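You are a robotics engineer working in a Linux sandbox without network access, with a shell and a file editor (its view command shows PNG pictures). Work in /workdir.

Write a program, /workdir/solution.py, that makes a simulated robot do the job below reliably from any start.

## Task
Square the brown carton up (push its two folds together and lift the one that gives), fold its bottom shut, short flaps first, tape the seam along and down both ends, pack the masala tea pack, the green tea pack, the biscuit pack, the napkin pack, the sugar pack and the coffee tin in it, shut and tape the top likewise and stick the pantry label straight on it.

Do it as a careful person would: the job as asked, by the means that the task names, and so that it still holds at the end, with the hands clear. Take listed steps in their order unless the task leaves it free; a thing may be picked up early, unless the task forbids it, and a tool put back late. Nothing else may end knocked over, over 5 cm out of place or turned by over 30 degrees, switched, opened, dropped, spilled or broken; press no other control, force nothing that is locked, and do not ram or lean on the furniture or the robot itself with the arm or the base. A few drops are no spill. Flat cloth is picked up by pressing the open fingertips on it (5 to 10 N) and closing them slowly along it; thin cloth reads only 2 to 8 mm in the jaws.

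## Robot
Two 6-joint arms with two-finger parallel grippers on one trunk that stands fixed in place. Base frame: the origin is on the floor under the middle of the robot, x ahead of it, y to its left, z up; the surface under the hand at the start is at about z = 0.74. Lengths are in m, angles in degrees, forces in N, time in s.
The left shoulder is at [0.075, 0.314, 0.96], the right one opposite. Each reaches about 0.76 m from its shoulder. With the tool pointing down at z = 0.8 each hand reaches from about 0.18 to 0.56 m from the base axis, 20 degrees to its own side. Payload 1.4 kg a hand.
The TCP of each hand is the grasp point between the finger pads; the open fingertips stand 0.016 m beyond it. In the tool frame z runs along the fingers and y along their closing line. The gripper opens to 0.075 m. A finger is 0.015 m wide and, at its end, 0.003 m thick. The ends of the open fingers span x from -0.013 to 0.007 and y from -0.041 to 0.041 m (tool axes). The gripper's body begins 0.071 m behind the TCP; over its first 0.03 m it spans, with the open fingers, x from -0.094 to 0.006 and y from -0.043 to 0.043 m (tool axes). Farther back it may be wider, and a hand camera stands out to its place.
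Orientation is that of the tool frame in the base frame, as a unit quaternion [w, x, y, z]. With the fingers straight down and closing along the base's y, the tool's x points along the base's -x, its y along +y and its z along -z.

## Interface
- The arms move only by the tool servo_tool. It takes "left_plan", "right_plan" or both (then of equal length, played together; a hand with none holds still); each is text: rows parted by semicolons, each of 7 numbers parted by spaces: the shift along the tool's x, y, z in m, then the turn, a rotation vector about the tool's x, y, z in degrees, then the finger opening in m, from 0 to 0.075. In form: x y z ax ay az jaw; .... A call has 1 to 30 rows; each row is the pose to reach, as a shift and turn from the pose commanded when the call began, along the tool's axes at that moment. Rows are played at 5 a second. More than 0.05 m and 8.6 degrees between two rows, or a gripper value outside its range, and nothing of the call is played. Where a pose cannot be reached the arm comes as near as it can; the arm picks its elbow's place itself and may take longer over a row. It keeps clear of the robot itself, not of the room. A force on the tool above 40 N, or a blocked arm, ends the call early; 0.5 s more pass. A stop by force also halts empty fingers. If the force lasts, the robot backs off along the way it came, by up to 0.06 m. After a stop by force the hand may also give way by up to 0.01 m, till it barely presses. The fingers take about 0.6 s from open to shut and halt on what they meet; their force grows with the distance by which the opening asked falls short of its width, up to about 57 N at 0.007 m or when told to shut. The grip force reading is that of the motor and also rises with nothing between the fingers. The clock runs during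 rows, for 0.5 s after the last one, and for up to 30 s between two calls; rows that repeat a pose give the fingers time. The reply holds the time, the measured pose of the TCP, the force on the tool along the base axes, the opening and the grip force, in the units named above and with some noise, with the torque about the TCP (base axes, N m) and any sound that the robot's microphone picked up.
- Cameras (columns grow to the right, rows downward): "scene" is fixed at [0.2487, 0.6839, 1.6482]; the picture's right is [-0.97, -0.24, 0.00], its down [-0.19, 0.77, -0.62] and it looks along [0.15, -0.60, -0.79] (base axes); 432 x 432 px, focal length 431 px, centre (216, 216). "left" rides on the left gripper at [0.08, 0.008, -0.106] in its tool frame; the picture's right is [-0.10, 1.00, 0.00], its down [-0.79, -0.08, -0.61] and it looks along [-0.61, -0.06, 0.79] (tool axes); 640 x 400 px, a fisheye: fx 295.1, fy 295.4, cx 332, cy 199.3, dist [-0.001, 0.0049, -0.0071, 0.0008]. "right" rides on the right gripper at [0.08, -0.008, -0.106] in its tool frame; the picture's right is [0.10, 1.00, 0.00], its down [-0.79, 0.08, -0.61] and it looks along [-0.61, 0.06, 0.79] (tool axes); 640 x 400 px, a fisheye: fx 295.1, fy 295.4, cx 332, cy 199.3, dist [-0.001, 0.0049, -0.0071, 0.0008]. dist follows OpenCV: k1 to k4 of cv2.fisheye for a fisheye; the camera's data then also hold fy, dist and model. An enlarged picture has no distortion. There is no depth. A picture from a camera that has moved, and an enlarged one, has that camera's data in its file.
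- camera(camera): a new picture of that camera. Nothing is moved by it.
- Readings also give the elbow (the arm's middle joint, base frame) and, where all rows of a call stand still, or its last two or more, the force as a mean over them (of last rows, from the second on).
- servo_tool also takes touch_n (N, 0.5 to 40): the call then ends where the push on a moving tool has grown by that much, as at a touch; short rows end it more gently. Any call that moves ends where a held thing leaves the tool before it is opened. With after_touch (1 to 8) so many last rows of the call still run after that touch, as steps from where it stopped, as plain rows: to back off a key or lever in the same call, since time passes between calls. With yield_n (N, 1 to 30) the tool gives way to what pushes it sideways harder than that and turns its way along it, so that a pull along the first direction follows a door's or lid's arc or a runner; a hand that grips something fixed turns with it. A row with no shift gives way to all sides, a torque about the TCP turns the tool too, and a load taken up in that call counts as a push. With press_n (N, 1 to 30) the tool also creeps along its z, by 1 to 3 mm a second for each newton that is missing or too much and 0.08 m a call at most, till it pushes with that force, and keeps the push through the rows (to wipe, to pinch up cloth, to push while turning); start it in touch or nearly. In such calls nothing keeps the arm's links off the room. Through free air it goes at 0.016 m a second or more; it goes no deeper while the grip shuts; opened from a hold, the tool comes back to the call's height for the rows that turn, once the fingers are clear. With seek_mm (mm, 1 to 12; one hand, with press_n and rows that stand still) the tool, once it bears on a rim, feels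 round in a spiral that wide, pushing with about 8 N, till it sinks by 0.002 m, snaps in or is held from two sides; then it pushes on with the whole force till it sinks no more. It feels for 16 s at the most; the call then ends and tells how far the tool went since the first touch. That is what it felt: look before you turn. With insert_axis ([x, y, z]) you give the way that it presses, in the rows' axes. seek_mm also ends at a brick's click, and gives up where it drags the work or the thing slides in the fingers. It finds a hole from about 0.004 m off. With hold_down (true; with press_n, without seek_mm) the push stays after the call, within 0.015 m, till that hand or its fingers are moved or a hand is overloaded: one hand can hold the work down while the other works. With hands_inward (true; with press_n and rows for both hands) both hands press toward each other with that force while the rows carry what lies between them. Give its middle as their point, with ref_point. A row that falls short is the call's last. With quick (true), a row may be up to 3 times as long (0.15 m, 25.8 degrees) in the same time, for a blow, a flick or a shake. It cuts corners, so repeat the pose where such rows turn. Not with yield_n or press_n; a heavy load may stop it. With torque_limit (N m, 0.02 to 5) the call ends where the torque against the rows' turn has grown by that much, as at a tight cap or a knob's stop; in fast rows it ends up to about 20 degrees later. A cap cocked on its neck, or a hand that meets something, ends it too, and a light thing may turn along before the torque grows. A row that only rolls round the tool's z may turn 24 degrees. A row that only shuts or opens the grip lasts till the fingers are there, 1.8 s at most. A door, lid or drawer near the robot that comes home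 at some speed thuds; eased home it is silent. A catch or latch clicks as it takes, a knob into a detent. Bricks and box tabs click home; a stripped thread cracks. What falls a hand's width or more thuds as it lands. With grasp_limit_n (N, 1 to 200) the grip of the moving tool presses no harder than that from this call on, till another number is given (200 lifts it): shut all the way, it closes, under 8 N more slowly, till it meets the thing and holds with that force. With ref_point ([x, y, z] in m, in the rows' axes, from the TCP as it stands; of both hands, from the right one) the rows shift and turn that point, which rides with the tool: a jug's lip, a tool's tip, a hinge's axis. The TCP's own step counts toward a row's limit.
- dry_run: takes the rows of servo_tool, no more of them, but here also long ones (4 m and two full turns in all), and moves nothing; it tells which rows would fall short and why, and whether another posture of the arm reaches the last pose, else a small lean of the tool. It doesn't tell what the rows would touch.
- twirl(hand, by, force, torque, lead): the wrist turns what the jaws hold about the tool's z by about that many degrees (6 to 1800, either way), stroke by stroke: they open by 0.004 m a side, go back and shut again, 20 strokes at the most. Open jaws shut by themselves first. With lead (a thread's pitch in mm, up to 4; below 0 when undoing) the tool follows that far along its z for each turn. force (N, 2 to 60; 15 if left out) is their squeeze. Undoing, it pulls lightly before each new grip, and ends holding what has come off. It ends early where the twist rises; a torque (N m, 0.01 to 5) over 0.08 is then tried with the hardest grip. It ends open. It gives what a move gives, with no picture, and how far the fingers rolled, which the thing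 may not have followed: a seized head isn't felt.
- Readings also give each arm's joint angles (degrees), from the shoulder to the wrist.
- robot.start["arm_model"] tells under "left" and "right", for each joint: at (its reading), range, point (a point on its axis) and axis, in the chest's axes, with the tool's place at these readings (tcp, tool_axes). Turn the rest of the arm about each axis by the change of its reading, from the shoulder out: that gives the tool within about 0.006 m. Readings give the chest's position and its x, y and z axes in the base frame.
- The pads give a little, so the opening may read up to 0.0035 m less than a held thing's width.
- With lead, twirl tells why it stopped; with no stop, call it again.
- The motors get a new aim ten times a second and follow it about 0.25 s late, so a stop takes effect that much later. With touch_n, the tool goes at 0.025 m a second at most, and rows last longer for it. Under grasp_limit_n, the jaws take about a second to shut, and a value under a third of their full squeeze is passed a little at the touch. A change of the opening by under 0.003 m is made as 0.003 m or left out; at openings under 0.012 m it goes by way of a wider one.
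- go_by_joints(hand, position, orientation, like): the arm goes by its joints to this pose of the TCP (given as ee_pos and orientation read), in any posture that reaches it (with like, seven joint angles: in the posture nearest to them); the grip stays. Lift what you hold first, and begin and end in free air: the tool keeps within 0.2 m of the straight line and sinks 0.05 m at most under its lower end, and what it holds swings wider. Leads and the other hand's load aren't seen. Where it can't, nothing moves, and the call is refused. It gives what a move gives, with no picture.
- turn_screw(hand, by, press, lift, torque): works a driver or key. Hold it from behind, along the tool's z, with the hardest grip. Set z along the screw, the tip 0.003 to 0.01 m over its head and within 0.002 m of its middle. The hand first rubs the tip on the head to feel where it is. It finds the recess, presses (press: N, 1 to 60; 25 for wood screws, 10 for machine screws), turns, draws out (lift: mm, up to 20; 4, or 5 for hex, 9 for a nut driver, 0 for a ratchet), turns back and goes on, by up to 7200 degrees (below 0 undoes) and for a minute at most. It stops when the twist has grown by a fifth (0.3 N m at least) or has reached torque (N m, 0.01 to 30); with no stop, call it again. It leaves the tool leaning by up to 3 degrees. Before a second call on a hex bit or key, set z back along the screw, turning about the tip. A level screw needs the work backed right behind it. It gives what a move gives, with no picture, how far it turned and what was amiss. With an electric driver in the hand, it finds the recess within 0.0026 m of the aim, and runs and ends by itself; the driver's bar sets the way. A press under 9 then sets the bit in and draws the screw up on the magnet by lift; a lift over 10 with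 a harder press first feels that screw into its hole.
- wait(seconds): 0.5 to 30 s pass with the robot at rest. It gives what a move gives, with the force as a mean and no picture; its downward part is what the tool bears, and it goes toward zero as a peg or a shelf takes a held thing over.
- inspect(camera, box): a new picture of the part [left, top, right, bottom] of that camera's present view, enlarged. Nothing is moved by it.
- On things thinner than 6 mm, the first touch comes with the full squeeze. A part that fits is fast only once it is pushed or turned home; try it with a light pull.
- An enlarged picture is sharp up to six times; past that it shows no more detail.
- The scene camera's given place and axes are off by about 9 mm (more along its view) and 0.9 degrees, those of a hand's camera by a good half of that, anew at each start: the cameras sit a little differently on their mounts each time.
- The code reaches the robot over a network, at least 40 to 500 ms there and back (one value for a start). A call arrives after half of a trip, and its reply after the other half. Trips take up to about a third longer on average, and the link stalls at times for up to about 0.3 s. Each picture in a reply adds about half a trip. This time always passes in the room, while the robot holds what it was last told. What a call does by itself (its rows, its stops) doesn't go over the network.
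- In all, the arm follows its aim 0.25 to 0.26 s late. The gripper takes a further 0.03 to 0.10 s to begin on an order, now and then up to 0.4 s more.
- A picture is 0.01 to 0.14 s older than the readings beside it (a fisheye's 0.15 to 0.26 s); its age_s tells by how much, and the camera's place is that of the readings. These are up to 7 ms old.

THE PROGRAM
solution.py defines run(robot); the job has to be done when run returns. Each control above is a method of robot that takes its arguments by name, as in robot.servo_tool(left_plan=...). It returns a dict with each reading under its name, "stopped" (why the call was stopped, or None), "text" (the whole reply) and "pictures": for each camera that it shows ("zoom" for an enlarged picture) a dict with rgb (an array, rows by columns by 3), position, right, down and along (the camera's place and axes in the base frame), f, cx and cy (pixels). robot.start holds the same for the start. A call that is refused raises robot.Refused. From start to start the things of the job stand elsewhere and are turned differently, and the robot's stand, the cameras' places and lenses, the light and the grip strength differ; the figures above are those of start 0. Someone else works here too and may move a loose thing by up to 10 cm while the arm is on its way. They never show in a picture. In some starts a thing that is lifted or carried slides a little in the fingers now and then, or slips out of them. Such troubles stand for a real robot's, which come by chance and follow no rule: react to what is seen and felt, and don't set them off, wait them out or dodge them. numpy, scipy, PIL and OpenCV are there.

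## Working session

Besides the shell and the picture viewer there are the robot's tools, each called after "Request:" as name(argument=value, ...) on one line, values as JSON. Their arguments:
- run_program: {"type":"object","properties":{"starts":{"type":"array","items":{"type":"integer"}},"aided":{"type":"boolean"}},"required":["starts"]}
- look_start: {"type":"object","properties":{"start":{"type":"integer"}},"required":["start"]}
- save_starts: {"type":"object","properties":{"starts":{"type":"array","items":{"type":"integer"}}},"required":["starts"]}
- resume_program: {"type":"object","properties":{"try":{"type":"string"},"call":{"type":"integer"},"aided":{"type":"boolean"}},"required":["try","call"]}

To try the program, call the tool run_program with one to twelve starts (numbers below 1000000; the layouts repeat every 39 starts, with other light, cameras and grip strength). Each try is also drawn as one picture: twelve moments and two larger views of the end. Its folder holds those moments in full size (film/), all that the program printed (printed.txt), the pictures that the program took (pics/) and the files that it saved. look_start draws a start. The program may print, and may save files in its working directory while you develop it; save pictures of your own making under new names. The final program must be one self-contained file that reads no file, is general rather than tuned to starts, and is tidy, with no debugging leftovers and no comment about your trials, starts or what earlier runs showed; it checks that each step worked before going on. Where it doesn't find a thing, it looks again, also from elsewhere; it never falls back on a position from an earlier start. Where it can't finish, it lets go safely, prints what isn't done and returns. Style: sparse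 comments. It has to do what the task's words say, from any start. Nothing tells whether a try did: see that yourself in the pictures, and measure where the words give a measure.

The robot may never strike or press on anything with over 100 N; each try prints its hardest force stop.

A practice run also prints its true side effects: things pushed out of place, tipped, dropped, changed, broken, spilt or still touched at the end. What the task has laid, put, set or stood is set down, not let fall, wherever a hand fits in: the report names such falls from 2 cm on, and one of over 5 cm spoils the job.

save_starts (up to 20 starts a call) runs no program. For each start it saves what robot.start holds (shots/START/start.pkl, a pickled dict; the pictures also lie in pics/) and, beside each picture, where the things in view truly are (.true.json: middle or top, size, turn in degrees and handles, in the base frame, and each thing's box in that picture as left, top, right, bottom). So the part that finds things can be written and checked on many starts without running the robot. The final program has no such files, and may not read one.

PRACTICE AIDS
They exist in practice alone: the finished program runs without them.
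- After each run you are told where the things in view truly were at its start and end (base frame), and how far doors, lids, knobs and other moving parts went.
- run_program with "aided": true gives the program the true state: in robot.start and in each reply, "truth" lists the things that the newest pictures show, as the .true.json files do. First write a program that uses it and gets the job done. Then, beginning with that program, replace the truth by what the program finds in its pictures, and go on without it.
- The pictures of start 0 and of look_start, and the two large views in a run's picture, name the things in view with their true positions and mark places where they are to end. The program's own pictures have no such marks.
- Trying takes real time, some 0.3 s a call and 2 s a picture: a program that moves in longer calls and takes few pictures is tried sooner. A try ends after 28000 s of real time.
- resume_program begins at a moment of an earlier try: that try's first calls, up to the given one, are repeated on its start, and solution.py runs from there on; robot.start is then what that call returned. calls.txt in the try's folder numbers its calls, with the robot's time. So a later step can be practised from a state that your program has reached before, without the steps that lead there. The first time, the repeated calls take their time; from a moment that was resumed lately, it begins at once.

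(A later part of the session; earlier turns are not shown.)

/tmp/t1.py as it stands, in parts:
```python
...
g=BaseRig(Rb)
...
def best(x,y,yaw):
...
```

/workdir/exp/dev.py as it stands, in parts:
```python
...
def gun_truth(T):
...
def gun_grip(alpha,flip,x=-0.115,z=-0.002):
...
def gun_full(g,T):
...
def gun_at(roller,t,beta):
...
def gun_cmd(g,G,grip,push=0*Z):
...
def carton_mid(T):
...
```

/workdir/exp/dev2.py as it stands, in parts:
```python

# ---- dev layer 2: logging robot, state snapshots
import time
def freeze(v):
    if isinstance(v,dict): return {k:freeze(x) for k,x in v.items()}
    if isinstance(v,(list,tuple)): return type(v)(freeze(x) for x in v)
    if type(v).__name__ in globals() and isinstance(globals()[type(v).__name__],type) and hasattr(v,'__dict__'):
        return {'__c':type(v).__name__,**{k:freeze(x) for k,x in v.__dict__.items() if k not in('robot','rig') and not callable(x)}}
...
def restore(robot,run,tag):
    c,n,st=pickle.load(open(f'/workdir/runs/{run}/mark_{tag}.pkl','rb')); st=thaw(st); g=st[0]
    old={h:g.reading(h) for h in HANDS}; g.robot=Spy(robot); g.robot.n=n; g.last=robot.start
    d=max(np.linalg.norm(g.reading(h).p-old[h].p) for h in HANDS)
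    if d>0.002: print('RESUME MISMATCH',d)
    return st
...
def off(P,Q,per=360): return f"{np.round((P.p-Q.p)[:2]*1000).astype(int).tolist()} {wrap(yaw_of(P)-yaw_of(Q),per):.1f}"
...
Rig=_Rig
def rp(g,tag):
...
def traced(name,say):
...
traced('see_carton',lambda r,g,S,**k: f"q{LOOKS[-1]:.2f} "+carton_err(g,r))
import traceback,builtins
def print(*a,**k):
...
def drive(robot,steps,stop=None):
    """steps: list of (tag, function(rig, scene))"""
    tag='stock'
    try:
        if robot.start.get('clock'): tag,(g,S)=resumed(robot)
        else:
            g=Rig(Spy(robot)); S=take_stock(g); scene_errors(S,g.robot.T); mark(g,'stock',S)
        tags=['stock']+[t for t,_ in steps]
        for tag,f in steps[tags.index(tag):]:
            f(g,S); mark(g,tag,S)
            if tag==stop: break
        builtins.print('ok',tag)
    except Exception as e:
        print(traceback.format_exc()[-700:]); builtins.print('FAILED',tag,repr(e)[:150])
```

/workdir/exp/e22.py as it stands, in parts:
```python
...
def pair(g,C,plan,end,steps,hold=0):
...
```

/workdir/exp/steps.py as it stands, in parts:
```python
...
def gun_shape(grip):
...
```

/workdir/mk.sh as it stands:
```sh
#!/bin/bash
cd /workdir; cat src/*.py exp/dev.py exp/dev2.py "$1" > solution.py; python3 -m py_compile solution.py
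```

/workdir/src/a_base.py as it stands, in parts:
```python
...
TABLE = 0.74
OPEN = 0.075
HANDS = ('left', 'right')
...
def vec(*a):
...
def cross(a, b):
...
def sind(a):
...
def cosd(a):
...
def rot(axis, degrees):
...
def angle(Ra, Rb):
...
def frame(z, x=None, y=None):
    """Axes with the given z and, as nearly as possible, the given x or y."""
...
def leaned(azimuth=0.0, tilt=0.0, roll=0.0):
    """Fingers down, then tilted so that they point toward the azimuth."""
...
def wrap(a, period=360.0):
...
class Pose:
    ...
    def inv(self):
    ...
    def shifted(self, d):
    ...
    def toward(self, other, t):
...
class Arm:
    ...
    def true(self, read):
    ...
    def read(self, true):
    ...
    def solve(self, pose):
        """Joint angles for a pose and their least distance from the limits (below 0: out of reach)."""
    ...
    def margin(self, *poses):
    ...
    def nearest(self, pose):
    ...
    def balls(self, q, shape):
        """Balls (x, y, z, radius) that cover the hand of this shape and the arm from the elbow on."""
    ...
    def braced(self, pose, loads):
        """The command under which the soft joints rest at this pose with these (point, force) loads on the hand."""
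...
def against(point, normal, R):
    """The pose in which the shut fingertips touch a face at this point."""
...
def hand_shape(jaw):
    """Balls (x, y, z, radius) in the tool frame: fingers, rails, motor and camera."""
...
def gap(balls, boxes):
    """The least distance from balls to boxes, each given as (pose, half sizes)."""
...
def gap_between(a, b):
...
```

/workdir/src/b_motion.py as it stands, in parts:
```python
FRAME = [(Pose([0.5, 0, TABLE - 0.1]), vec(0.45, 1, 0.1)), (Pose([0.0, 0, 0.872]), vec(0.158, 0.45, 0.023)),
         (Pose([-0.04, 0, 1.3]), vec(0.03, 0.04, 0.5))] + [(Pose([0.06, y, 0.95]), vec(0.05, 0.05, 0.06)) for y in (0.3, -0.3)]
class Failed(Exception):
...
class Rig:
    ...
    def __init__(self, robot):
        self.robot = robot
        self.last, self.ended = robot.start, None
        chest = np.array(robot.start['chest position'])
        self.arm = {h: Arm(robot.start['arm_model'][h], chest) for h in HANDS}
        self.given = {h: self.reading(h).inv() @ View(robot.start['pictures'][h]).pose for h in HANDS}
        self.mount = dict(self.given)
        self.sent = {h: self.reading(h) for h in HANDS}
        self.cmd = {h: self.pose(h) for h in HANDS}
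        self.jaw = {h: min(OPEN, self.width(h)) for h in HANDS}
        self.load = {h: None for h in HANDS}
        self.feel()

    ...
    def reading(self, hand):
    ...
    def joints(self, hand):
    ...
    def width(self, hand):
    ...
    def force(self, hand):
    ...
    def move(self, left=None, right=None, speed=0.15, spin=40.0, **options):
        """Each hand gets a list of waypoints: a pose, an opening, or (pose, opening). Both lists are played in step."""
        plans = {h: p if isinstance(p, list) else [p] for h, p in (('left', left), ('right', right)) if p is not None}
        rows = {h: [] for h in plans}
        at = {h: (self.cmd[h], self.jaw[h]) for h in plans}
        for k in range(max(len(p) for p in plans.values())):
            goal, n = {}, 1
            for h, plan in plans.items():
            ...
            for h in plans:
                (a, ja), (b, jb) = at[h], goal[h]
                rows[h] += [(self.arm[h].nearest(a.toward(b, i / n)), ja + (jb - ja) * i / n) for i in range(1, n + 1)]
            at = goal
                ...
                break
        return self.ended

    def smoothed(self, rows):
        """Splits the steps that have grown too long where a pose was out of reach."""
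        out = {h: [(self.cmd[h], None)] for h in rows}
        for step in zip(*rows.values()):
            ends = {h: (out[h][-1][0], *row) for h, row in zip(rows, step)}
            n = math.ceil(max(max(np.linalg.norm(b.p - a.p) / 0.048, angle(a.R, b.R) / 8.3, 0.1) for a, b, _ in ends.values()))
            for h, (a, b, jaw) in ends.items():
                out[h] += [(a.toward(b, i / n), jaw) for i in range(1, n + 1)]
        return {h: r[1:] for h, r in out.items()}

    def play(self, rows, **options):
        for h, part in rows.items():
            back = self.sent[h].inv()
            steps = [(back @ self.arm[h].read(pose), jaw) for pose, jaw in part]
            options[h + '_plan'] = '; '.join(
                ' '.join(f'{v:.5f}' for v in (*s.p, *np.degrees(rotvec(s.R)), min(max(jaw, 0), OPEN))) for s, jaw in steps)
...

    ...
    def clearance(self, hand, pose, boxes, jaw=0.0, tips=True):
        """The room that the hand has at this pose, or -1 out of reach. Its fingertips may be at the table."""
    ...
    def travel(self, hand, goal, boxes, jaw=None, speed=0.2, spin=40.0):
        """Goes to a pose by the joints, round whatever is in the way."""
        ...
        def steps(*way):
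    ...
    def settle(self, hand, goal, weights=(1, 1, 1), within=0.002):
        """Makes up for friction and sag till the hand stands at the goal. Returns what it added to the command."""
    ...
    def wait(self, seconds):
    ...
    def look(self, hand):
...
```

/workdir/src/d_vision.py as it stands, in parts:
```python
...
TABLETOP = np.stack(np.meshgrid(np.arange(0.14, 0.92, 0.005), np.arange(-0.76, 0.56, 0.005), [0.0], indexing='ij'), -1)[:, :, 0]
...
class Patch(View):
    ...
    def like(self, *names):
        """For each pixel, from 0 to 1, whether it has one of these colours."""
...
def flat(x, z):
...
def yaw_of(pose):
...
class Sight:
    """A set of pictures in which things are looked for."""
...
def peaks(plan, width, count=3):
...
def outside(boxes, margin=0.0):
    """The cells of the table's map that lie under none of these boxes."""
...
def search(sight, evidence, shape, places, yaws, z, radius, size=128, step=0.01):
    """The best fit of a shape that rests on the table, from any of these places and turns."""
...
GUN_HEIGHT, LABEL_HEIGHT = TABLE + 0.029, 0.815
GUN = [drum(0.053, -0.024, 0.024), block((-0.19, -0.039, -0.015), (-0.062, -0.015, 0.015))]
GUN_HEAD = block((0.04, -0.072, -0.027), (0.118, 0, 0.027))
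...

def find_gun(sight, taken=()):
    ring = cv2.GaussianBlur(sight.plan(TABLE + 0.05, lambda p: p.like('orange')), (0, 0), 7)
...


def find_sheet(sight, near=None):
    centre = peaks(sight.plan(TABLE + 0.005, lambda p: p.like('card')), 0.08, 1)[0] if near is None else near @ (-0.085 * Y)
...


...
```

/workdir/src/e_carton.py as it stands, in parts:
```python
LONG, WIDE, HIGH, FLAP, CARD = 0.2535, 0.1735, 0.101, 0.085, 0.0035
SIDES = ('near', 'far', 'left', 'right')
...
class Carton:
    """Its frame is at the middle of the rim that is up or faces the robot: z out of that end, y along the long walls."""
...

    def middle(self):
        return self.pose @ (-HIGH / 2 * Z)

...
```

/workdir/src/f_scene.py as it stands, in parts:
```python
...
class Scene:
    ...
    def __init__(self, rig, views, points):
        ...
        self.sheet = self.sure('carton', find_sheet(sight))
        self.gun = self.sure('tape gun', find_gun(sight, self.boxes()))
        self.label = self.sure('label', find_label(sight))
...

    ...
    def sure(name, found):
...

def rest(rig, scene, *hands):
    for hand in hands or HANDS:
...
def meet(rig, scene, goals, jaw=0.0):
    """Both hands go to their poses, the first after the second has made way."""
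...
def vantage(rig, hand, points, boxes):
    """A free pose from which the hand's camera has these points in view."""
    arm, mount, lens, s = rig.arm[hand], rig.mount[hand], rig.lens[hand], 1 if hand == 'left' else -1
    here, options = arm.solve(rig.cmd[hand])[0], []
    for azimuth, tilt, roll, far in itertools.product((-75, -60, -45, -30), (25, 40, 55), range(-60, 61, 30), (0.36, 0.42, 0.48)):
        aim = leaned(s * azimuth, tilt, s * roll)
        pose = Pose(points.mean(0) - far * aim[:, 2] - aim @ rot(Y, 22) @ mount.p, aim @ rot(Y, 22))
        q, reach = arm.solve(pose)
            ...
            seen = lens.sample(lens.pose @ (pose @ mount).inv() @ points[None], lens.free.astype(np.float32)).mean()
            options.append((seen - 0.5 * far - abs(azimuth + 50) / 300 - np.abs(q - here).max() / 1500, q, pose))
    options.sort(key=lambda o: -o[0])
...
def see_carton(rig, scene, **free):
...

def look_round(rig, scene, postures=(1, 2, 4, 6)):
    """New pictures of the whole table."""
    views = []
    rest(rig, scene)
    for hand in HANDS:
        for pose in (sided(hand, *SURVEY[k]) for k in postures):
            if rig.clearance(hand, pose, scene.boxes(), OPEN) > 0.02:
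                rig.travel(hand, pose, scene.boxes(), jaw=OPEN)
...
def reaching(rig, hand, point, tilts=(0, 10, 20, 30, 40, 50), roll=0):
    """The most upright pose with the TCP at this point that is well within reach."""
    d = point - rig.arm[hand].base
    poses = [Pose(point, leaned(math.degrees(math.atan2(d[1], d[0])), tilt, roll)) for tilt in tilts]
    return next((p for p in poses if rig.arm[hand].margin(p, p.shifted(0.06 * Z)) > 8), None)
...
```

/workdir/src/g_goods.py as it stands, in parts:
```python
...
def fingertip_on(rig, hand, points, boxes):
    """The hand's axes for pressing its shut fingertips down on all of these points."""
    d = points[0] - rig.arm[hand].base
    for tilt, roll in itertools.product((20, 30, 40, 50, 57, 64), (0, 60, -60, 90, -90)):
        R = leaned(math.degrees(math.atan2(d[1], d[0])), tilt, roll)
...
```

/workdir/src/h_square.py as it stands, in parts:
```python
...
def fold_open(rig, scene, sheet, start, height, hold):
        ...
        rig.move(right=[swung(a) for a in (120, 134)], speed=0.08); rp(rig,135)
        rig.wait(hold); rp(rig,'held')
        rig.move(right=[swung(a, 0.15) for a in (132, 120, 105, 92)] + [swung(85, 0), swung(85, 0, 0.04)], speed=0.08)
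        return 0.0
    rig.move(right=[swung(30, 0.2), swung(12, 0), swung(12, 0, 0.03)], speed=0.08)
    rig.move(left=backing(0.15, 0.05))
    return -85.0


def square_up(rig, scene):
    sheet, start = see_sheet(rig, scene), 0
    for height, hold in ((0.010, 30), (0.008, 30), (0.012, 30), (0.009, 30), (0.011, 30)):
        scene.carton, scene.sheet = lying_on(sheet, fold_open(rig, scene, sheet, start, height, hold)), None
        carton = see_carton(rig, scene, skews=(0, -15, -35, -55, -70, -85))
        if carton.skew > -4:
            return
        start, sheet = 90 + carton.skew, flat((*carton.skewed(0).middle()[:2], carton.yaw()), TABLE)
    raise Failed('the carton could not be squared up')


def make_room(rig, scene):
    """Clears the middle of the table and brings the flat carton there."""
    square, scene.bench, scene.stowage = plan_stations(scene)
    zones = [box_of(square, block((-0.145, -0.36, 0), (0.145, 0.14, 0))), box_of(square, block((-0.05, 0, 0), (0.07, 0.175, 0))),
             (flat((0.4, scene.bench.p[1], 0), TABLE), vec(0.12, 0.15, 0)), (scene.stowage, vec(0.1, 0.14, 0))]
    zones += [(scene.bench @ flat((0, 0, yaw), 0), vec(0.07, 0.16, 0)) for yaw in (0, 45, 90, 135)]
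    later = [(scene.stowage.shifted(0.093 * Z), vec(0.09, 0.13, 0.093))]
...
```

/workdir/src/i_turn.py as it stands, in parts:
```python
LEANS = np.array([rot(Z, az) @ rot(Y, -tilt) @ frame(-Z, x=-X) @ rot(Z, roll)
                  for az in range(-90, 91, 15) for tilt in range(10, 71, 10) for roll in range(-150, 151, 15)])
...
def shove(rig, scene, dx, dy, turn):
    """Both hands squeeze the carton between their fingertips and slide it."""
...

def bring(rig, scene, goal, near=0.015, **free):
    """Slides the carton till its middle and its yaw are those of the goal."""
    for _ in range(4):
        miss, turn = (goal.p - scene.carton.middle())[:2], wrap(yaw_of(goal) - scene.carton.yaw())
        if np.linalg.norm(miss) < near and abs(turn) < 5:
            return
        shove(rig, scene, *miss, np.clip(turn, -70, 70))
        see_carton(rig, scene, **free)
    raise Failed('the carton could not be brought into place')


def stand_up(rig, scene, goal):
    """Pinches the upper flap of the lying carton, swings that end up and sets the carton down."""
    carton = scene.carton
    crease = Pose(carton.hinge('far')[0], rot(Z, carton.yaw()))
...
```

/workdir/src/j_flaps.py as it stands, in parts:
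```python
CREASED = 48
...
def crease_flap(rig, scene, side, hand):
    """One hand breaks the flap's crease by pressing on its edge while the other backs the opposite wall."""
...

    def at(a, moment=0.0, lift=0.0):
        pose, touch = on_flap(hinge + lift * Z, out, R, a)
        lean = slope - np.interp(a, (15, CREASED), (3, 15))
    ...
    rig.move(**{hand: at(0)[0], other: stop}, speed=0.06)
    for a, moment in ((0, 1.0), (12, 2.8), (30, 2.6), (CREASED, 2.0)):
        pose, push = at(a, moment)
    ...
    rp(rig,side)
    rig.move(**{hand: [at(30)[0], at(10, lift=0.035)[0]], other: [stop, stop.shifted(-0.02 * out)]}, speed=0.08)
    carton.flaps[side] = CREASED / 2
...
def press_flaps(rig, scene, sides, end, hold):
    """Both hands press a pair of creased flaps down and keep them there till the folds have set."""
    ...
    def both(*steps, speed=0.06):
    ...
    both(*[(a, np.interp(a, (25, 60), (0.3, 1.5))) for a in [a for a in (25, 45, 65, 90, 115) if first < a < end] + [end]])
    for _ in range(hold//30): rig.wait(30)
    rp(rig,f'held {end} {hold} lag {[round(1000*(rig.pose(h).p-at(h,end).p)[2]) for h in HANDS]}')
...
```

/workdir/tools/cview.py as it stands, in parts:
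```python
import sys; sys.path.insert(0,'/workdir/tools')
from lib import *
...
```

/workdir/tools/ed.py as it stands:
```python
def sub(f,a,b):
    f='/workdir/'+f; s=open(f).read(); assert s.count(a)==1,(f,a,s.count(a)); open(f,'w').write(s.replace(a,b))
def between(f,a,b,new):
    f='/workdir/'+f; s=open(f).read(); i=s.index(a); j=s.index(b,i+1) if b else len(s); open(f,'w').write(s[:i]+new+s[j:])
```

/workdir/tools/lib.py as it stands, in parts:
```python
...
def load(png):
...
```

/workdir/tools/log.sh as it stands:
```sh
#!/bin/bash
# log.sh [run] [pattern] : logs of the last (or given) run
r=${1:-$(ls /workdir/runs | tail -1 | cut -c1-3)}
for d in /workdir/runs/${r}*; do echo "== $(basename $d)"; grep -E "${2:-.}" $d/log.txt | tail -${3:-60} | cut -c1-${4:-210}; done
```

```bash
cd /workdir
cat > /tmp/t3.py <<'E'
exec(open('/tmp/t1.py').read().split('def best')[0])
exec(open('/workdir/exp/steps.py').read().split('def gun_shape')[1].split('def tstate')[0].join(['def gun_shape','']))
grip=gun_grip(27,-1,x=-.083,z=-.008); shape=np.vstack([hand_shape(.025),gun_shape(grip)])
A=g.arm['right']; L=g.arm['left']
for H in (.186,.105):
 for yaw in (-30,-10,10,30,45):
  out=[]
  for x,y in itertools.product((.36,.42,.48),(-.16,-.08,0,.06)):
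    O=flat((x,y,yaw),TABLE+H); t=O.R[:,1]
    way=[(-.17,-.05,-30),(-.14,-.05,-30),(-.14,.015,-20),(0,.015,0),(.14,.015,35),(.14,-.045,45),(.16,-.045,60)]
    P=[gun_cmd(g,gun_at(O@vec(0,s,h),t,b),grip) for s,h,b in way]
    m=A.margin(*P)
    if m<3: continue
    B=[A.balls(A.solve(p)[0],shape) for p in P]
    if min(gap(b,FRAME) for b in B)<.005: continue
    box=[(O@Pose([0,0,-H/2]),vec(.087,.127,H/2))]; best=(-1,)
    for px,py in itertools.product((-.07,-.04,.04,.07),(-.1,-.05,0,.05)):
        for R in LEANS[::2]:
            p=against(O@vec(px,py,.004),Z,R); q,r=L.solve(p)
            if r>5:
                b=L.balls(q,hand_shape(0.)); d=min(gap_between(b,k) for k in B[4:6])
                if d>best[0] and gap(b[18:],box+FRAME)>.005: best=(round(d,3),px,py,R[:,2].round(1).tolist())
    out.append((best[0],x,y,round(m),best[1:]))
  print(H,yaw,len(out),sorted(out,reverse=True)[:2])
E
time python3 /tmp/t3.py | sed 's/np.float64//g'
```

```text
[-148.  -88.    2.  -88.    2. -118.] [173. 118. 175.  88. 178. 118.]
0.186 -30 0 []
0.186 -10 0 []
0.186 10 0 []
0.186 30 5 [((0.034), 0.36, -0.16, 8, (0.07, 0.05, [0.0, -0.9, -0.3])), ((0.021), 0.48, -0.08, 18, (-0.07, 0, [0.9, 0.2, -0.3]))]
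0.186 45 1 [((0.031), 0.42, 0, 19, (0.07, 0.05, [0.0, -0.9, -0.3]))]
0.105 -30 0 []
0.105 -10 0 []
0.105 10 2 [((0.058), 0.48, -0.16, 5, (-0.04, -0.1, [0.9, -0.2, -0.3])), ((0.042), 0.42, -0.16, 3, (-0.07, -0.1, [0.9, -0.2, -0.3]))]
0.105 30 4 [((0.034), 0.36, -0.16, 8, (0.07, 0.05, [0.0, -0.9, -0.3])), ((0.031), 0.42, -0.16, 13, (0.07, 0.05, [0.0, -0.9, -0.3]))]
0.105 45 1 [((0.058), 0.42, -0.08, 19, (0.07, -0.05, [0.0, -0.9, -0.3]))]
real	0m29.012s
user	0m27.630s
sys	0m0.146s
```

```bash
cd /workdir && python3 - <<'E'
import sys; sys.path.insert(0,'tools')
from ed import *
# rig: weight feed-forward, sounds
sub('src/b_motion.py',"        self.load = {h: None for h in HANDS}\n","        self.load, self.weight, self.heard = dict.fromkeys(HANDS), dict.fromkeys(HANDS), ''\n")
sub('src/b_motion.py',"rows[h] += [(self.arm[h].nearest(a.toward(b, i / n)), ja","rows[h] += [(self.bearing(h, a.toward(b, i / n)), ja")
sub('src/b_motion.py',"""                break
        return self.ended

    def smoothed""","""                return self.ended
        self.cmd.update({h: self.arm[h].nearest(at[h][0]) for h in plans})
        return None

    def bearing(self, hand, pose):
        \"\"\"The nearest command within reach that brings the hand, with what it carries, to this pose.\"\"\"
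        arm, weight = self.arm[hand], self.weight[hand]
        return arm.nearest(pose if weight is None else arm.braced(pose, [(pose @ weight[0], -weight[1] * Z)]))

    def smoothed""")
sub('src/b_motion.py',"out = {h: [(self.cmd[h], None)] for h in rows}","out = {h: [(self.arm[h].true(self.sent[h]), None)] for h in rows}")
sub('src/b_motion.py',"""        for h, part in rows.items():
            self.cmd[h], self.jaw[h] = part[-1]
            self.sent[h] = self.arm[h].read(self.cmd[h])
""","""        self.heard += ' '.join(str(v) for k, v in self.last.items() if 'sound' in k or 'heard' in k)
        for h, part in rows.items():
            self.sent[h], self.jaw[h] = self.arm[h].read(part[-1][0]), part[-1][1]
""")
sub('src/f_scene.py',"""    here, options = arm.solve(rig.cmd[hand])[0], []
    for azimuth, tilt, roll, far in itertools.product((-75, -60, -45, -30), (25, 40, 55), range(-60, 61, 30), (0.36, 0.42, 0.48)):
        aim = leaned(s * azimuth, tilt, s * roll)
""","""    here, options = arm.solve(rig.cmd[hand])[0], []
    for swerve, tilt, roll, far in itertools.product((0, -15, 15, -30), (25, 40, 55, 70), range(-60, 61, 30), (0.3, 0.36, 0.42, 0.48)):
        aim = leaned(heading(arm, points.mean(0)) + s * swerve, tilt, s * roll)
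""")
sub('src/f_scene.py',"abs(azimuth + 50) / 300","abs(swerve) / 300")
sub('src/f_scene.py',"""    d = point - rig.arm[hand].base
    poses = [Pose(point, leaned(math.degrees(math.atan2(d[1], d[0])), tilt, roll)) for tilt in tilts]""","""    poses = [Pose(point, leaned(heading(rig.arm[hand], point), tilt, roll)) for tilt in tilts]""")
sub('src/f_scene.py',"def rest(rig","""def heading(arm, point):
    return math.degrees(math.atan2(point[1] - arm.base[1], point[0] - arm.base[0]))


def rest(rig""")
sub('src/g_goods.py',"""    d = points[0] - rig.arm[hand].base
""","")
sub('src/g_goods.py',"leaned(math.degrees(math.atan2(d[1], d[0])), tilt, roll)","leaned(heading(rig.arm[hand], points[0]), tilt, roll)")
between('src/d_vision.py','def find_gun','def find_sheet','''def gun_colours(p):
    return p.like('red', 'orange') - p.table - p.like('card')


def find_gun(sight, taken=(), near=None):
    if near is not None:
        return search(sight, gun_colours, GUN, [near.p], yaw_of(near) + vec(-20, -10, 0, 10, 20), GUN_HEIGHT, 0.2, 256, 0.008)
    ring = cv2.GaussianBlur(sight.plan(TABLE + 0.05, lambda p: p.like('orange')), (0, 0), 7)
    plan = sight.plan(TABLE + 0.05, lambda p: p.like('red')) * ring * outside(taken) * (TABLETOP[..., 1] < -0.1)
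    return search(sight, gun_colours, GUN, peaks(plan, 0.025, 2), range(0, 360, 10), GUN_HEIGHT, 0.22, 192)


''')
# shove / bring
between('src/i_turn.py','def bring','def stand_up','''def bring(rig, scene, goal, near=0.015, **free):
    """Slides the carton till its middle and its yaw are those of the goal; half turns go clockwise."""
    for _ in range(7):
        yaw = scene.carton.yaw()
        miss, turn = (goal.p - scene.carton.middle())[:2], wrap(yaw_of(goal) - yaw + 60) - 60
        if np.linalg.norm(miss) < near and abs(turn) < 5:
            return
        way = math.copysign(1, turn)
        shove(rig, scene, *miss, way * min(abs(turn), 48 - (wrap(way * yaw + 10, 90) - 10)))
        see_carton(rig, scene, **free)
    raise Failed('the carton could not be brought into place')


''')
sub('src/i_turn.py',"""    for hand in HANDS:
        rig.travel(hand, at(hand, 0, 0.025), scene.boxes(), jaw=0.0)
""","""    meet(rig, scene, {h: at(h, 0, 0.025) for h in HANDS})
""")
sub('src/e_carton.py',"""    def middle(self):""","""    def renamed(self):
        \"\"\"The same carton, with its sides named anew after it was turned half round.\"\"\"
        flaps = {side: self.flaps[SIDES[k ^ 1]] for k, side in enumerate(SIDES)}
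        return Carton(self.pose @ Pose(0 * Z, rot(Z, 180)), self.skew, flaps, self.shut)

    def middle(self):""")
# flaps
sub('src/j_flaps.py',"def at(a, moment=0.0, lift=0.0):\n        pose, touch = on_flap","def at(a, moment=0.0, lift=0.0):\n        pose, touch = on_flap")
between('src/j_flaps.py',"    for a, moment in ((0, 1.0)","    rig.move(**{hand: [at(30)",'''    for a, moment in ((0, 1.0), (12, 2.8), (30, 2.8), (CREASED, 2.2), (CREASED, 3.2), (CREASED, 4.2), (CREASED, 5.2)):
        pose, push = at(a, moment)
        rig.move(**{hand: pose, other: rig.arm[other].braced(stop, [(point, -max(push - 2.0, 0) * out)])}, speed=0.06)
        behind = (rig.pose(hand).p - at(CREASED)[0].p) @ (cosd(slope) * Z + sind(slope) * out)
        if a == CREASED: rp(rig,f'{side} {moment} {behind:.3f}')
        if rig.ended or a == CREASED and behind < 0.006:
            break
''')
between('src/j_flaps.py',"    for _ in range(hold//30)",None,'''    rig.wait(hold)
    rp(rig,f'held {end} {hold} lag {[round(1000*(rig.pose(h).p-at(h,end).p)[2]) for h in HANDS]}')
    both((end - 25,), (end - 50,), (45, 0, 0.01), (30, 0, 0.04), speed=0.08); rp(rig,'rest')
    carton.flaps.update(dict.fromkeys(sides, 0.6 * end))


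def fold_flaps(rig, scene):
    """Folds the short flaps in till they stay flat, then the long ones as far as they will stay."""
    for sides, hands, end, wanted in ((('left', 'right'), HANDS, 144, 84), (('near', 'far'), HANDS, 94, 45)):
        for _ in range(3):
            for side, hand in sorted(zip(sides, hands), key=lambda pair: pair[0] != 'far'):
                for _ in range(3):
                    if scene.carton.flaps[side] < 16:
                        crease_flap(rig, scene, side, hand)
                        see_carton(rig, scene, flaps=sides)
                if scene.carton.flaps[side] < 16:
                    raise Failed(f'the {side} flap could not be folded')
            press_flaps(rig, scene, sides, end, 25)
            if min(see_carton(rig, scene, flaps=sides).flaps[side] for side in sides) > wanted:
                break
            end += 3
        else:
            raise Failed('the flaps do not stay folded')
        bring(rig, scene, scene.bench, near=0.03)
''')
E
cat > src/k_tape.py <<'E'


ROLLER, GUN_WEIGHT = vec(0.1045, -0.058, 0), (vec(-0.01, -0.015, 0), 4.2)
GUN_BALLS = np.array([(0, 0, 0, 0.056), (0.06, -0.04, 0, 0.034), (0.1045, -0.058, 0.015, 0.015), (0.1045, -0.058, -0.015, 0.015),
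                      (-0.12, -0.027, 0, 0.018), (-0.175, -0.027, 0, 0.018)])
GUN_JAW = 0.06


def gun_grip(lean, way, along):
    """The hand's pose in the gun's frame, across the handle."""
    return Pose([along, -0.027, -0.008], frame(vec(sind(lean), 0, -cosd(lean)), y=way * Y))


TURNING, TAPING = gun_grip(20, 1, -0.115), gun_grip(25, -1, -0.083)


def see_gun(rig, scene):
    """Looks at the gun from where the right hand is. True if it is about where it was thought to be."""
    old = scene.gun
    pose, quality = find_gun(Sight(rig, [rig.look('right')]), near=old)
    if quality < 0.6 or np.linalg.norm(pose.p - old.p) > 0.025:
        scene.gun = scene.sure('tape gun', find_gun(look_round(rig, scene, (2, 4, 5, 6), ['right']), scene.boxes('gun')))
        return False
    scene.gun = pose
    return True


def grasp_gun(rig, scene, grip):
    """Shuts the right hand on the gun's handle. False if the gun was not there."""
    rig.travel('right', (scene.gun @ grip).shifted(0.085 * Z), scene.boxes(), jaw=OPEN)
    if not see_gun(rig, scene):
        return False
    at = scene.gun @ grip
    rig.move(right=(at.shifted(0.045 * Z), GUN_JAW), speed=0.1)
    rig.move(right=at.shifted(rig.settle('right', at.shifted(0.045 * Z), within=0.003)), speed=0.06)
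    if not rig.ended and rig.pose('right').p[2] < at.p[2] + 0.009:
        rig.settle('right', at)
        rig.move(right=[0.0] * 4, grasp_limit_n=200)
        if 0.017 < rig.width('right') < 0.03:
            return True
    rig.move(right=[GUN_JAW, GUN_JAW, at.shifted(0.085 * Z)], speed=0.1)
    return False


def release_gun(rig, scene, pose):
    rig.load['right'], rig.weight['right'], scene.gun = None, None, pose
    rig.move(right=[GUN_JAW] * 3 + [(rig.cmd['right'].shifted(0.085 * Z), OPEN)], speed=0.08)


def slide_gun(rig, scene, goal):
    """Turns the gun where it lies."""
    for _ in range(5):
        if np.linalg.norm(scene.gun.p - goal.p) < 0.025 and angle(scene.gun.R, goal.R) < 8:
            return
        if grasp_gun(rig, scene, TURNING):
            path = [scene.gun.toward(goal, t) @ TURNING for t in (0, 0.5, 1)]
            rig.move(right=[rig.arm['right'].braced(p, [(p.p, -1.5 * Z)]) for p in path] + path[-1:], speed=0.06, spin=25)
            release_gun(rig, scene, goal)
            see_gun(rig, scene)
    raise Failed('the tape gun could not be turned')


def plan_gun_rest(rig, scene):
    """The nearest pose in which the gun can be taken for taping."""
    options, boxes = [], scene.boxes('gun')
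    for turn, dx, dy in itertools.product(range(0, 61, 5), (0, -0.03, 0.03), (0, 0.03)):
        pose = Pose(scene.gun.p + (dx, dy, 0), rot(Z, turn) @ scene.gun.R)
        reach = rig.arm['right'].margin(pose @ TURNING, pose @ TAPING, (pose @ TAPING).shifted(0.1 * Z))
        room = min(gap(np.c_[pose @ GUN_BALLS[:, :3], GUN_BALLS[:, 3]], boxes), rig.clearance('right', pose @ TAPING, boxes, OPEN))
        options.append((min(reach, 15) + 1000 * min(room, 0.025) - turn / 10 - 100 * (abs(dx) + dy), pose))
    return max(options, key=lambda o: o[0])[1]


def hold_gun(rig, grip):
    rig.load['right'] = np.c_[grip.inv() @ GUN_BALLS[:, :3], GUN_BALLS[:, 3]]
    rig.weight['right'] = grip.inv() @ GUN_WEIGHT[0], GUN_WEIGHT[1]


def take_gun(rig, scene):
    for _ in range(5):
        if rig.arm['right'].margin(scene.gun @ TAPING, (scene.gun @ TAPING).shifted(0.1 * Z)) < 6:
            slide_gun(rig, scene, plan_gun_rest(rig, scene))
        if grasp_gun(rig, scene, TAPING):
            scene.holster, scene.gun = scene.gun, None
            hold_gun(rig, TAPING)
            rig.move(right=(scene.holster @ TAPING).shifted(0.06 * Z), speed=0.06)
            if rig.width('right') > 0.017:
                return
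            release_gun(rig, scene, scene.holster)
    raise Failed('the tape gun could not be taken')


def put_gun(rig, scene, grip):
    at = scene.holster @ grip
    rig.travel('right', at.shifted(0.06 * Z), scene.boxes(), speed=0.08, spin=20)
    rig.move(right=at.shifted(0.015 * Z), speed=0.05)
    trim = rig.settle('right', at.shifted(0.015 * Z), within=0.004)
    rig.weight['right'] = None
    rig.move(right=[at.shifted(trim * (1, 1, 0) + up * Z) for up in (0.025, 0.012, 0.002)], speed=0.04); gs(rig,scene,'down',grip)
    release_gun(rig, scene, scene.holster)


def gun_over(carton, along, up, lean):
    """The gun's pose with its roller this far along the seam and above the rim, leaning ahead by this angle."""
    ahead = carton.pose.R[:, 1]
    x, y = -cosd(lean) * Z - sind(lean) * ahead, sind(lean) * Z - cosd(lean) * ahead
    R = np.column_stack([x, y, cross(x, y)])
    return Pose(carton.pose @ vec(0, along, up) - R @ ROLLER, R)


def see_grip(rig, scene, grip):
    """The hand's pose in the gun's frame, as both cameras show it."""
    held = rig.pose('right')
    points = held @ grip.inv() @ np.vstack(GUN + [GUN_HEAD])
    rig.travel('left', vantage(rig, 'left', points, scene.boxes()), scene.boxes(), jaw=OPEN)
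    sight = Sight(rig, [rig.look(h) for h in HANDS])
    pickle.dump(freeze((sight.views,rig.grey,held,grip,rig.robot.now)),open(f'grip_{rig.robot.n:04d}.pkl','wb'))
    return grip_truth(rig)


def hold_flaps(rig, scene):
    """The left hand presses both long flaps shut, a finger on each, and so holds the carton on the table."""
    carton = scene.carton
    R = carton.pose.R @ rot(X, -45) @ frame(-Z, x=Y)

    def at(up, force):
        point = carton.pose @ vec(0, 0.075, up)
        return rig.arm['left'].braced(Pose(point - R @ vec(0.007, 0, 0.016), R), [(point, force * Z)])

    rig.travel('left', at(0.085, 0), scene.boxes(), jaw=OPEN)
    rig.settle('left', at(0.085, 0), within=0.003)
    firm = 12 if min(carton.flaps.values()) < 80 else 4
    rig.move(left=[at(0.045, firm / 6), at(0.02, firm * 2 / 3), at(0.003, 12), (at(0.003, 13), 0.045)], speed=0.05)
    return rig.pose('left').p[2] < at(0.016, 0).p[2]


def lay_strip(rig, scene, grip, end):
    """Rolls tape up the right wall, over the edge and along the seam."""
    carton, trim = scene.carton, np.zeros(3)
    wall, top, ahead = -LONG / 2 - 0.0137, 0.016, carton.pose.R[:, 1]

    def at(along, up, lean, force=0 * Z):
        gun = gun_over(carton, along, up, lean).shifted(carton.pose.R @ trim)
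        return rig.arm['right'].braced(gun @ grip, [(gun @ ROLLER, force)])

    def roller():
        return carton.pose.inv() @ (rig.pose('right') @ grip.inv() @ ROLLER)

    def go(*way, free):
        rig.move(right=[at(*w) for w in way], speed=0.04)
        trim[:] += 0.7 * (vec(0, *way[-1][:2]) - roller()) * free
        gs(rig,scene,f'{np.round(1000*roller()).astype(int).tolist()}',grip)

    rig.travel('right', at(wall - 0.05, -0.055, -32), scene.boxes(), speed=0.08, spin=20)
    go((wall - 0.03, -0.055, -32), free=(1, 1, 1))
    go((wall - 0.014, -0.055, -32), free=(1, 1, 1))
    go((wall, -0.055, -32, -ahead), free=(1, 0, 1))
    go((wall, -0.055, -32, -7 * ahead), free=(1, 0, 1))
    against_wall = roller()[1]
    go((wall, -0.035, -31, -7 * ahead), free=(1, 0, 0))
    for up in np.arange(-0.015, 0.06, 0.008):
        go((wall, up, -28, -6 * ahead), free=(1, 0, 0))
        if roller()[1] > against_wall + 0.008 and roller()[2] > 0:
            break
    trim[2] = roller()[2] - top + 0.003
    go((roller()[1], top, -22, 4 * Z), (-0.10, top, -15, 8 * Z), free=(1, 0, 0))
    go((-0.07, top, -12, 8 * Z), free=(1, 1, 0))
    go((-0.035, top, -10, 8 * Z), free=(1, 1, 0))
    rig.move(left=[rig.pose('left'), rig.pose('left').shifted(0.05 * Z + 0.03 * ahead)], speed=0.06)
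    carton.flaps.update(near=90, far=90)
    rest(rig, scene, 'left')
    for along in np.arange(0, end + 0.001, 0.035):
        go((along, top, -5, 8 * Z), free=(1, 1, 0))
    rig.move(right=[at(along, top, -5), at(along + 0.02, top + 0.03, 5), at(along + 0.04, top + 0.135, 10)], speed=0.06); gs(rig,scene,'cut',grip)


def tape_end(rig, scene, end):
    take_gun(rig, scene)
    grip = gun_grip(28, -1, -0.083)
    rig.travel('right', gun_over(scene.carton, -0.23, 0.03, -25) @ grip, scene.boxes(), speed=0.08, spin=20); gs(rig,scene,'shown',grip)
    grip = see_grip(rig, scene, grip)
    hold_gun(rig, grip)
    print('held',hold_flaps(rig, scene)); rp(rig,'hold')
    lay_strip(rig, scene, grip, end)
    put_gun(rig, scene, grip)
    see_carton(rig, scene, flaps=('near', 'far'))


def half_turn(rig, scene):
    bring(rig, scene, scene.bench @ flat((0, 0, 180), 0))
    scene.carton = scene.carton.renamed()
E
python3 - <<'E'
import sys; sys.path.insert(0,'/workdir/tools')
from ed import *
sub('src/f_scene.py','''postures=(1, 2, 4, 6)):
    """New pictures of the whole table."""
    views = []
    rest(rig, scene)
    for hand in HANDS:''','''postures=(1, 2, 4, 6), hands=HANDS):
    """New pictures of the whole table."""
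    views = []
    rest(rig, scene)
    for hand in hands:''')
sub('exp/dev2.py',"    old={h:g.reading(h) for h in HANDS};","    g.__dict__.setdefault('weight',dict.fromkeys(HANDS)); g.heard=''\n    old={h:g.reading(h) for h in HANDS};")
sub('exp/dev2.py',"import traceback,builtins",'''def grip_truth(g):
    return gun_full(g,g.robot.T).inv()@g.pose('right')
def gs(g,S,tag,grip):
    s=''
    if 'red tape gun' in g.robot.now:
        G=gun_full(g,g.robot.now); P=G.inv()@g.pose('right')
        s=f"a{math.degrees(math.atan2(P.R[0,2],-P.R[2,2])):.0f} tcp{np.round(1000*P.p).astype(int).tolist()}"
        try:
            O=Pose(carton_mid(g.robot.T)[0].p+HIGH/2*Z,S.carton.pose.R); s+=f" true{np.round(1000*(O.inv()@(G@ROLLER))).astype(int).tolist()} C{np.round(1000*O.p).astype(int).tolist()}"
        except Exception: pass
    print(' ',tag,s,'F',np.round(g.force('right')).astype(int).tolist(),g.heard,(g.ended or '')[:90]); g.heard=''
traced('grasp_gun',lambda r,g,S,grip: f"{r} w {g.width('right')} gun {np.round(S.gun.p,3).tolist()} {yaw_of(S.gun):.0f} err {off(S.gun,gun_truth(g.robot.T))}")
import traceback,builtins''')
E
cat > exp/e42.py <<'E'
def up(g,S):
    print(stand_up(g,S,S.bench)); see_carton(g,S,skews=(0,))
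def run(robot):
    drive(robot,[('room',make_room),('square',square_up),('stands',up),('flaps',fold_flaps),('strip1',lambda g,S:tape_end(g,S,.105)),('half',half_turn),('strip2',lambda g,S:tape_end(g,S,.035))])
E
./mk.sh exp/e42.py
```

```text
(no output)
```

Request:
resume_program(try="078_start22", call=179, aided=true)

```text
start 22: the program ran to its end; ended at 682 s after 131 calls; force stops 0; side effects: none; picture: runs/079_start22/film.png
truly, at the start (base frame, m): masala tea pack middle [0.262, 0.278, 0.76], turned 20.0 degrees; brown carton inside top [0.37, 0.083, 0.828], turned -118.0 degrees; green tea pack middle [0.305, 0.399, 0.76], turned -102.0 degrees; biscuit pack middle [0.47, 0.269, 0.755], turned 77.0 degrees; napkin pack middle [0.578, 0.314, 0.753], turned 2.0 degrees; sugar pack middle [0.415, 0.375, 0.757], turned -99.0 degrees; coffee tin middle [0.554, 0.389, 0.76], turned 28.0 degrees; pantry label middle [0.66, -0.217, 0.815], turned -95.0 degrees; brown carton back bottom flap middle [0.248, -0.045, 0.752], turned to 0.0 degrees (shut 90.0, open 0.0); brown carton back wall middle [0.331, -0.088, 0.752], turned to 178.0 degrees (shut 90.0, open 0.0); brown carton front bottom flap middle [0.327, 0.106, 0.742], turned to 0.0 degrees (shut 90.0, open 0.0); brown carton left bottom flap middle [0.349, 0.139, 0.749], turned to 0.0 degrees (shut 90.0, open 0.0); brown carton back top flap middle [0.414, -0.132, 0.752], turned to 0.0 degrees (shut 90.0, open 0.0); brown carton left wall middle [0.429, 0.097, 0.749], turned to 2.0 degrees (shut 90.0, open 0.0); brown carton front top flap middle [0.493, 0.018, 0.742], turned to 0.0 degrees (shut 90.0, open 0.0); brown carton left top flap middle [0.508, 0.056, 0.749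], turned to 0.0 degrees (shut 90.0, open 0.0)
truly, at the end (base frame, m): brown carton middle [0.283, -0.027, 0.876], turned -92.0 degrees; masala tea pack middle [0.262, 0.278, 0.76], turned 20.0 degrees; green tea pack middle [0.305, 0.399, 0.76], turned -102.0 degrees; biscuit pack middle [0.47, 0.269, 0.755], turned 77.0 degrees; napkin pack middle [0.578, 0.314, 0.753], turned 2.0 degrees; sugar pack middle [0.415, 0.375, 0.757], turned -99.0 degrees; coffee tin middle [0.554, 0.389, 0.76], turned 28.0 degrees; pantry label middle [0.66, -0.217, 0.815], turned -95.0 degrees; brown carton left bottom flap middle [0.372, 0.05, 0.924], turned to 88.7 degrees (shut 90.0, open 0.0); brown carton front bottom flap middle [0.318, -0.029, 0.953], turned to 53.2 degrees (shut 90.0, open 0.0); brown carton right bottom flap middle [0.368, -0.117, 0.923], turned to 89.9 degrees (shut 90.0, open 0.0); brown carton left wall middle [0.375, 0.093, 0.876], turned to 88.3 degrees (shut 90.0, open 0.0); brown carton right wall middle [0.365, -0.16, 0.876], turned to 88.3 degrees (shut 90.0, open 0.0); brown carton back bottom flap middle [0.423, -0.038, 0.955], turned to 50.4 degrees (shut 90.0, open 0.0); brown carton left top flap middle [0.375, 0.093, 0.787], turned to 0.9 degrees (shut 90.0, open 0.0); brown carton right top flap middle [0.365, -0.16, 0.787], turned to 0.0 degrees (shut 90.0, open 0.0)
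truly, parts that move: brown carton back bottom flap turns from 90 (shut) to 0 (open) degrees: 0 at the start, -14.3 to 86.7 on the way, 50.4 at the end; brown carton back wall turns from 90 (shut) to 0 (open) degrees: 178 at the start, 86.3 to 178 on the way, 91.7 at the end; brown carton front bottom flap turns from 90 (shut) to 0 (open) degrees: 0 at the start, -1.4 to 90.3 on the way, 53.2 at the end; brown carton left bottom flap turns from 90 (shut) to 0 (open) degrees: 0 at the start, 0 to 145.5 on the way, 88.7 at the end; brown carton back top flap turns from 90 (shut) to 0 (open) degrees: 0 at the start, -1.7 to 2.9 on the way, 0.6 at the end; brown carton left wall turns from 90 (shut) to 0 (open) degrees: 2 at the start, 2 to 93.7 on the way, 88.3 at the end; brown carton front top flap turns from 90 (shut) to 0 (open) degrees: 0 at the start, 0 to 0.6 on the way, 0.3 at the end; brown carton left top flap turns from 90 (shut) to 0 (open) degrees: 0 at the start, 0 to 1 on the way, 0.9 at the end
FAILED strip1 TypeError("unsupported operand type(s) for @: 'Scene' and 'Pose'")
```

```bash
cd /workdir && tools/log.sh "" . 90 170 | grep -v "^fold"
```

```text
== 079_start22
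resume (np.float64(0.00020000000000000573), '078_start22', 'stands')
  left 2.2 -0.001 l F[-1, 7, 1] w0.0 r F[-1, 0, 0] w0.0 M [0.366, -0.03, 0.876] rv [4, 90, -4] th 86 lb=46 
t344 c191 see_carton q0.92 at [0.356, -0.029, 0.876] yaw -5.2 err [-10, 1, 0] -0.3 skew -4.0/-3.8 [0, 0, 25, 3] lb=20 
  right 2.2 -0.005 l F[1, 1, 0] w0.0 r F[-2, -4, 1] w0.0 M [0.367, -0.025, 0.876] rv [4, 90, -3] th 86 bb=-2 lb=20 rb=47 
t373 c203 see_carton q0.92 at [0.356, -0.028, 0.876] yaw -5.4 err [-11, -3, 0] -0.7 skew -4.0/-4.5 [0, 0, 23, 23] bb=-2 lb=20 rb=21 
  held 144 25 lag [3, -2] l F[-1, -3, 3] w0.0 r F[0, 2, 3] w0.0 M [0.369, -0.026, 0.876] rv [4, 90, -4] th 88 lb=146 rb=148 
  rest l F[-1, 0, -2] w0.0 r F[-1, 1, -2] w0.0 M [0.368, -0.027, 0.875] rv [4, 90, -4] th 88 bb=-3 lb=89 rb=90 
t427 c212 see_carton q0.94 at [0.358, -0.032, 0.876] yaw -4.9 err [-11, -6, 0] 0.3 skew -4.0/-2.3 [0, 0, 86, 86] bb=-3 lb=89 rb=90 
t430 c216 see_carton q0.94 at [0.356, -0.021, 0.876] yaw -6.3 err [-12, 6, 0] -1.1 skew -4.0/-2.3 [0, 0, 86, 86] bb=-3 lb=89 rb=90 
t449 c225 see_carton q0.94 at [0.356, -0.026, 0.876] yaw -2.5 err [-12, 1, 0] -0.7 skew -4.0/-2.3 [0, 0, 86, 86] bb=-3 lb=89 rb=90 
  far 2.2 -0.005 l F[0, 0, -1] w0.0 r F[6, 6, 8] w0.0 M [0.369, -0.027, 0.875] rv [1, 90, -1] th 88 bb=50 lb=89 rb=90 
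t486 c239 see_carton q0.95 at [0.358, -0.029, 0.876] yaw -2.0 err [-10, -2, 0] -0.2 skew -4.0/-2.3 [1, 24, 86, 86] bb=23 lb=89 rb=90 
  near 2.2 0.002 l F[-4, -1, 6] w0.0 r F[-5, -4, -1] w0.0 M [0.358, -0.022, 0.875] rv [7, 90, -7] th 88 bb=23 fb=50 lb=89 rb=90 
t509 c252 see_carton q0.94 at [0.355, -0.036, 0.876] yaw -5.8 err [-11, -3, 0] -0.3 skew -4.0/0.7 [21, 22, 86, 86] bb=21 bt=2 fb=23 lb=88 rb=90 right hand out of reach, a
  held 94 25 lag [-24, 2] l F[0, -1, 0] w0.0 r F[2, 0, 3] w0.0 M [0.395, -0.054, 0.876] rv [21, 88, -20] th 92 bb=21 fb=17 lb=88 rb=94 
  rest l F[1, 0, -1] w0.0 r F[-4, -1, -4] w0.0 M [0.397, -0.055, 0.875] rv [20, 88, -20] th 92 bb=21 fb=17 lb=88 rb=90 
t562 c262 see_carton q0.93 at [0.383, -0.06, 0.876] yaw -24.1 err [-15, -5, 0] 1.9 skew -4.0/1.5 [20, 21, 86, 86] bb=21 fb=17 lb=88 rb=90 
t569 c266 see_carton q0.92 at [0.387, -0.064, 0.876] yaw -24.0 err [-11, -9, 0] 2.0 skew -4.0/1.5 [16, 22, 86, 86] bb=21 fb=17 lb=88 rb=90 
  held 97 25 lag [7, 11] l F[0, 1, 8] w0.0 r F[0, -1, 7] w0.0 M [0.4, -0.057, 0.875] rv [23, 88, -23] th 92 bb=87 fb=90 lb=90 rb=90 
  rest l F[-1, 1, -3] w0.0 r F[-3, 1, -3] w0.0 M [0.399, -0.057, 0.875] rv [23, 88, -23] th 92 bb=51 fb=53 lb=89 rb=90 
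t614 c275 see_carton q0.91 at [0.387, -0.067, 0.876] yaw -29.0 err [-12, -10, 0] 0.5 skew -4.0/1.9 [54, 52, 86, 86] bb=51 fb=53 lb=89 rb=90 
t617 c279 see_carton q0.90 at [0.386, -0.068, 0.876] yaw -29.3 err [-13, -11, 0] 0.1 skew -4.0/1.9 [57, 55, 86, 86] bb=51 fb=53 lb=89 rb=90 
t642 c289 see_carton q0.89 at [0.364, -0.035, 0.876] yaw -7.9 err [-10, -2, 0] -0.8 skew -4.0/1.5 [57, 55, 86, 86] bb=50 fb=53 lb=89 rb=90 
t662 c298 see_carton q0.91 at [0.361, -0.033, 0.876] yaw -5.3 err [-12, -3, 0] -0.9 skew -4.0/-1.6 [57, 55, 86, 86] bb=50 fb=53 lb=89 rb=90 
t681 c309 see_carton q0.92 at [0.36, -0.031, 0.876] yaw -3.4 err [-10, 2, 0] -1.1 skew -4.0/-1.7 [57, 55, 86, 86] bb=50 fb=53 lb=89 rb=90 
[flaps call 310 t=682 real 195]
line 2204, in drive
    f(g,S); mark(g,tag,S)
    ~^^^^^
  File "solution.py", line 2212, in <lambda>
    drive(robot,[('room',make_room),('square',square_up),('stands',up),('flaps',fold_flaps),('strip1',lambda g,S:tape_end(g,S,.105)),('half',half_turn),('strip2',lambda g
                                                                                                                 ~~~~~~~~^^^^^^^^^^
  File "solution.py", line 1914, in tape_end
    take_gun(rig, scene)
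    ~~~~~~~~^^^^^^^^^^^^
  File "solution.py", line 2033, in take_gun
    P = G@gun_grip(0,1,z=-0.009)
        ~^~~~~~~~~~~~~~~~~~~~~~~
TypeError: unsupported operand type(s) for @: 'Scene' and 'Pose'
```

```bash
cd /workdir && cp exp/dev.py exp/dev_old.py && python3 - <<'E'
import sys,ast; sys.path.insert(0,'tools')
from ed import *
s=open('exp/dev.py').read(); keep='truth gun_truth gun_full start_no theta wall_frames carton_pose carton_mid flaps cstate'.split()
open('exp/dev.py','w').write('\n\n# ---- dev\nimport pickle,os,glob\n_Rig=Rig\n'+'\n'.join(ast.get_source_segment(s,n) for n in ast.parse(s).body if isinstance(n,ast.FunctionDef) and n.name in keep)+'\n')
sub('exp/dev2.py',"import traceback,builtins\n",'''import traceback,builtins
_play=Rig.play
def _logged(g,rows,**k):
    r=_play(g,rows,**k)
    if r: print(f'STOP c{g.robot.n}',[f.name for f in traceback.extract_stack()[-5:-2]],r.replace('approached as far as the arm can','')[:170],[g.joints(h).round().astype(int).tolist() for h in rows])
    return r
Rig.play=_logged
''')
sub('exp/dev2.py',"print(traceback.format_exc()[-700:]);","print([(f.name,f.line[:60]) for f in traceback.extract_tb(e.__traceback__)[-3:]],repr(e));")
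sub('src/j_flaps.py',"""            if min(see_carton(rig, scene, flaps=sides).flaps[side] for side in sides) > wanted:
""","""            scene.carton.skew = 0.0
            see_carton(rig, scene, flaps=sides)
            if min(scene.carton.flaps[side] for side in sides) > wanted:
""")
sub('src/j_flaps.py',"144, 84)","145, 82)")
sub('src/j_flaps.py',"near=0.03)","near=0.03, askew=8)")
sub('src/i_turn.py',"near=0.015, **free","near=0.015, askew=5, **free")
sub('src/i_turn.py',"abs(turn) < 5:","abs(turn) < askew:")
sub('src/i_turn.py',"""        shove(rig, scene, *miss, way * min(abs(turn), 48 - (wrap(way * yaw + 10, 90) - 10)))""",
"""        lag = 3 * (abs(turn) > 3)
        shove(rig, scene, *miss, way * (lag + min(abs(turn), 45 - (wrap(way * yaw + 10, 90) - 10))))""")
E
grep -n "^def \|^class " exp/dev.py exp/dev2.py src/*.py | sed 's/.*\(def\|class\) \([A-Za-z_0-9]*\).*/\2/' | sort | uniq -d; ./mk.sh exp/e42.py
```

```text
calibrate
find_carton
mark
```

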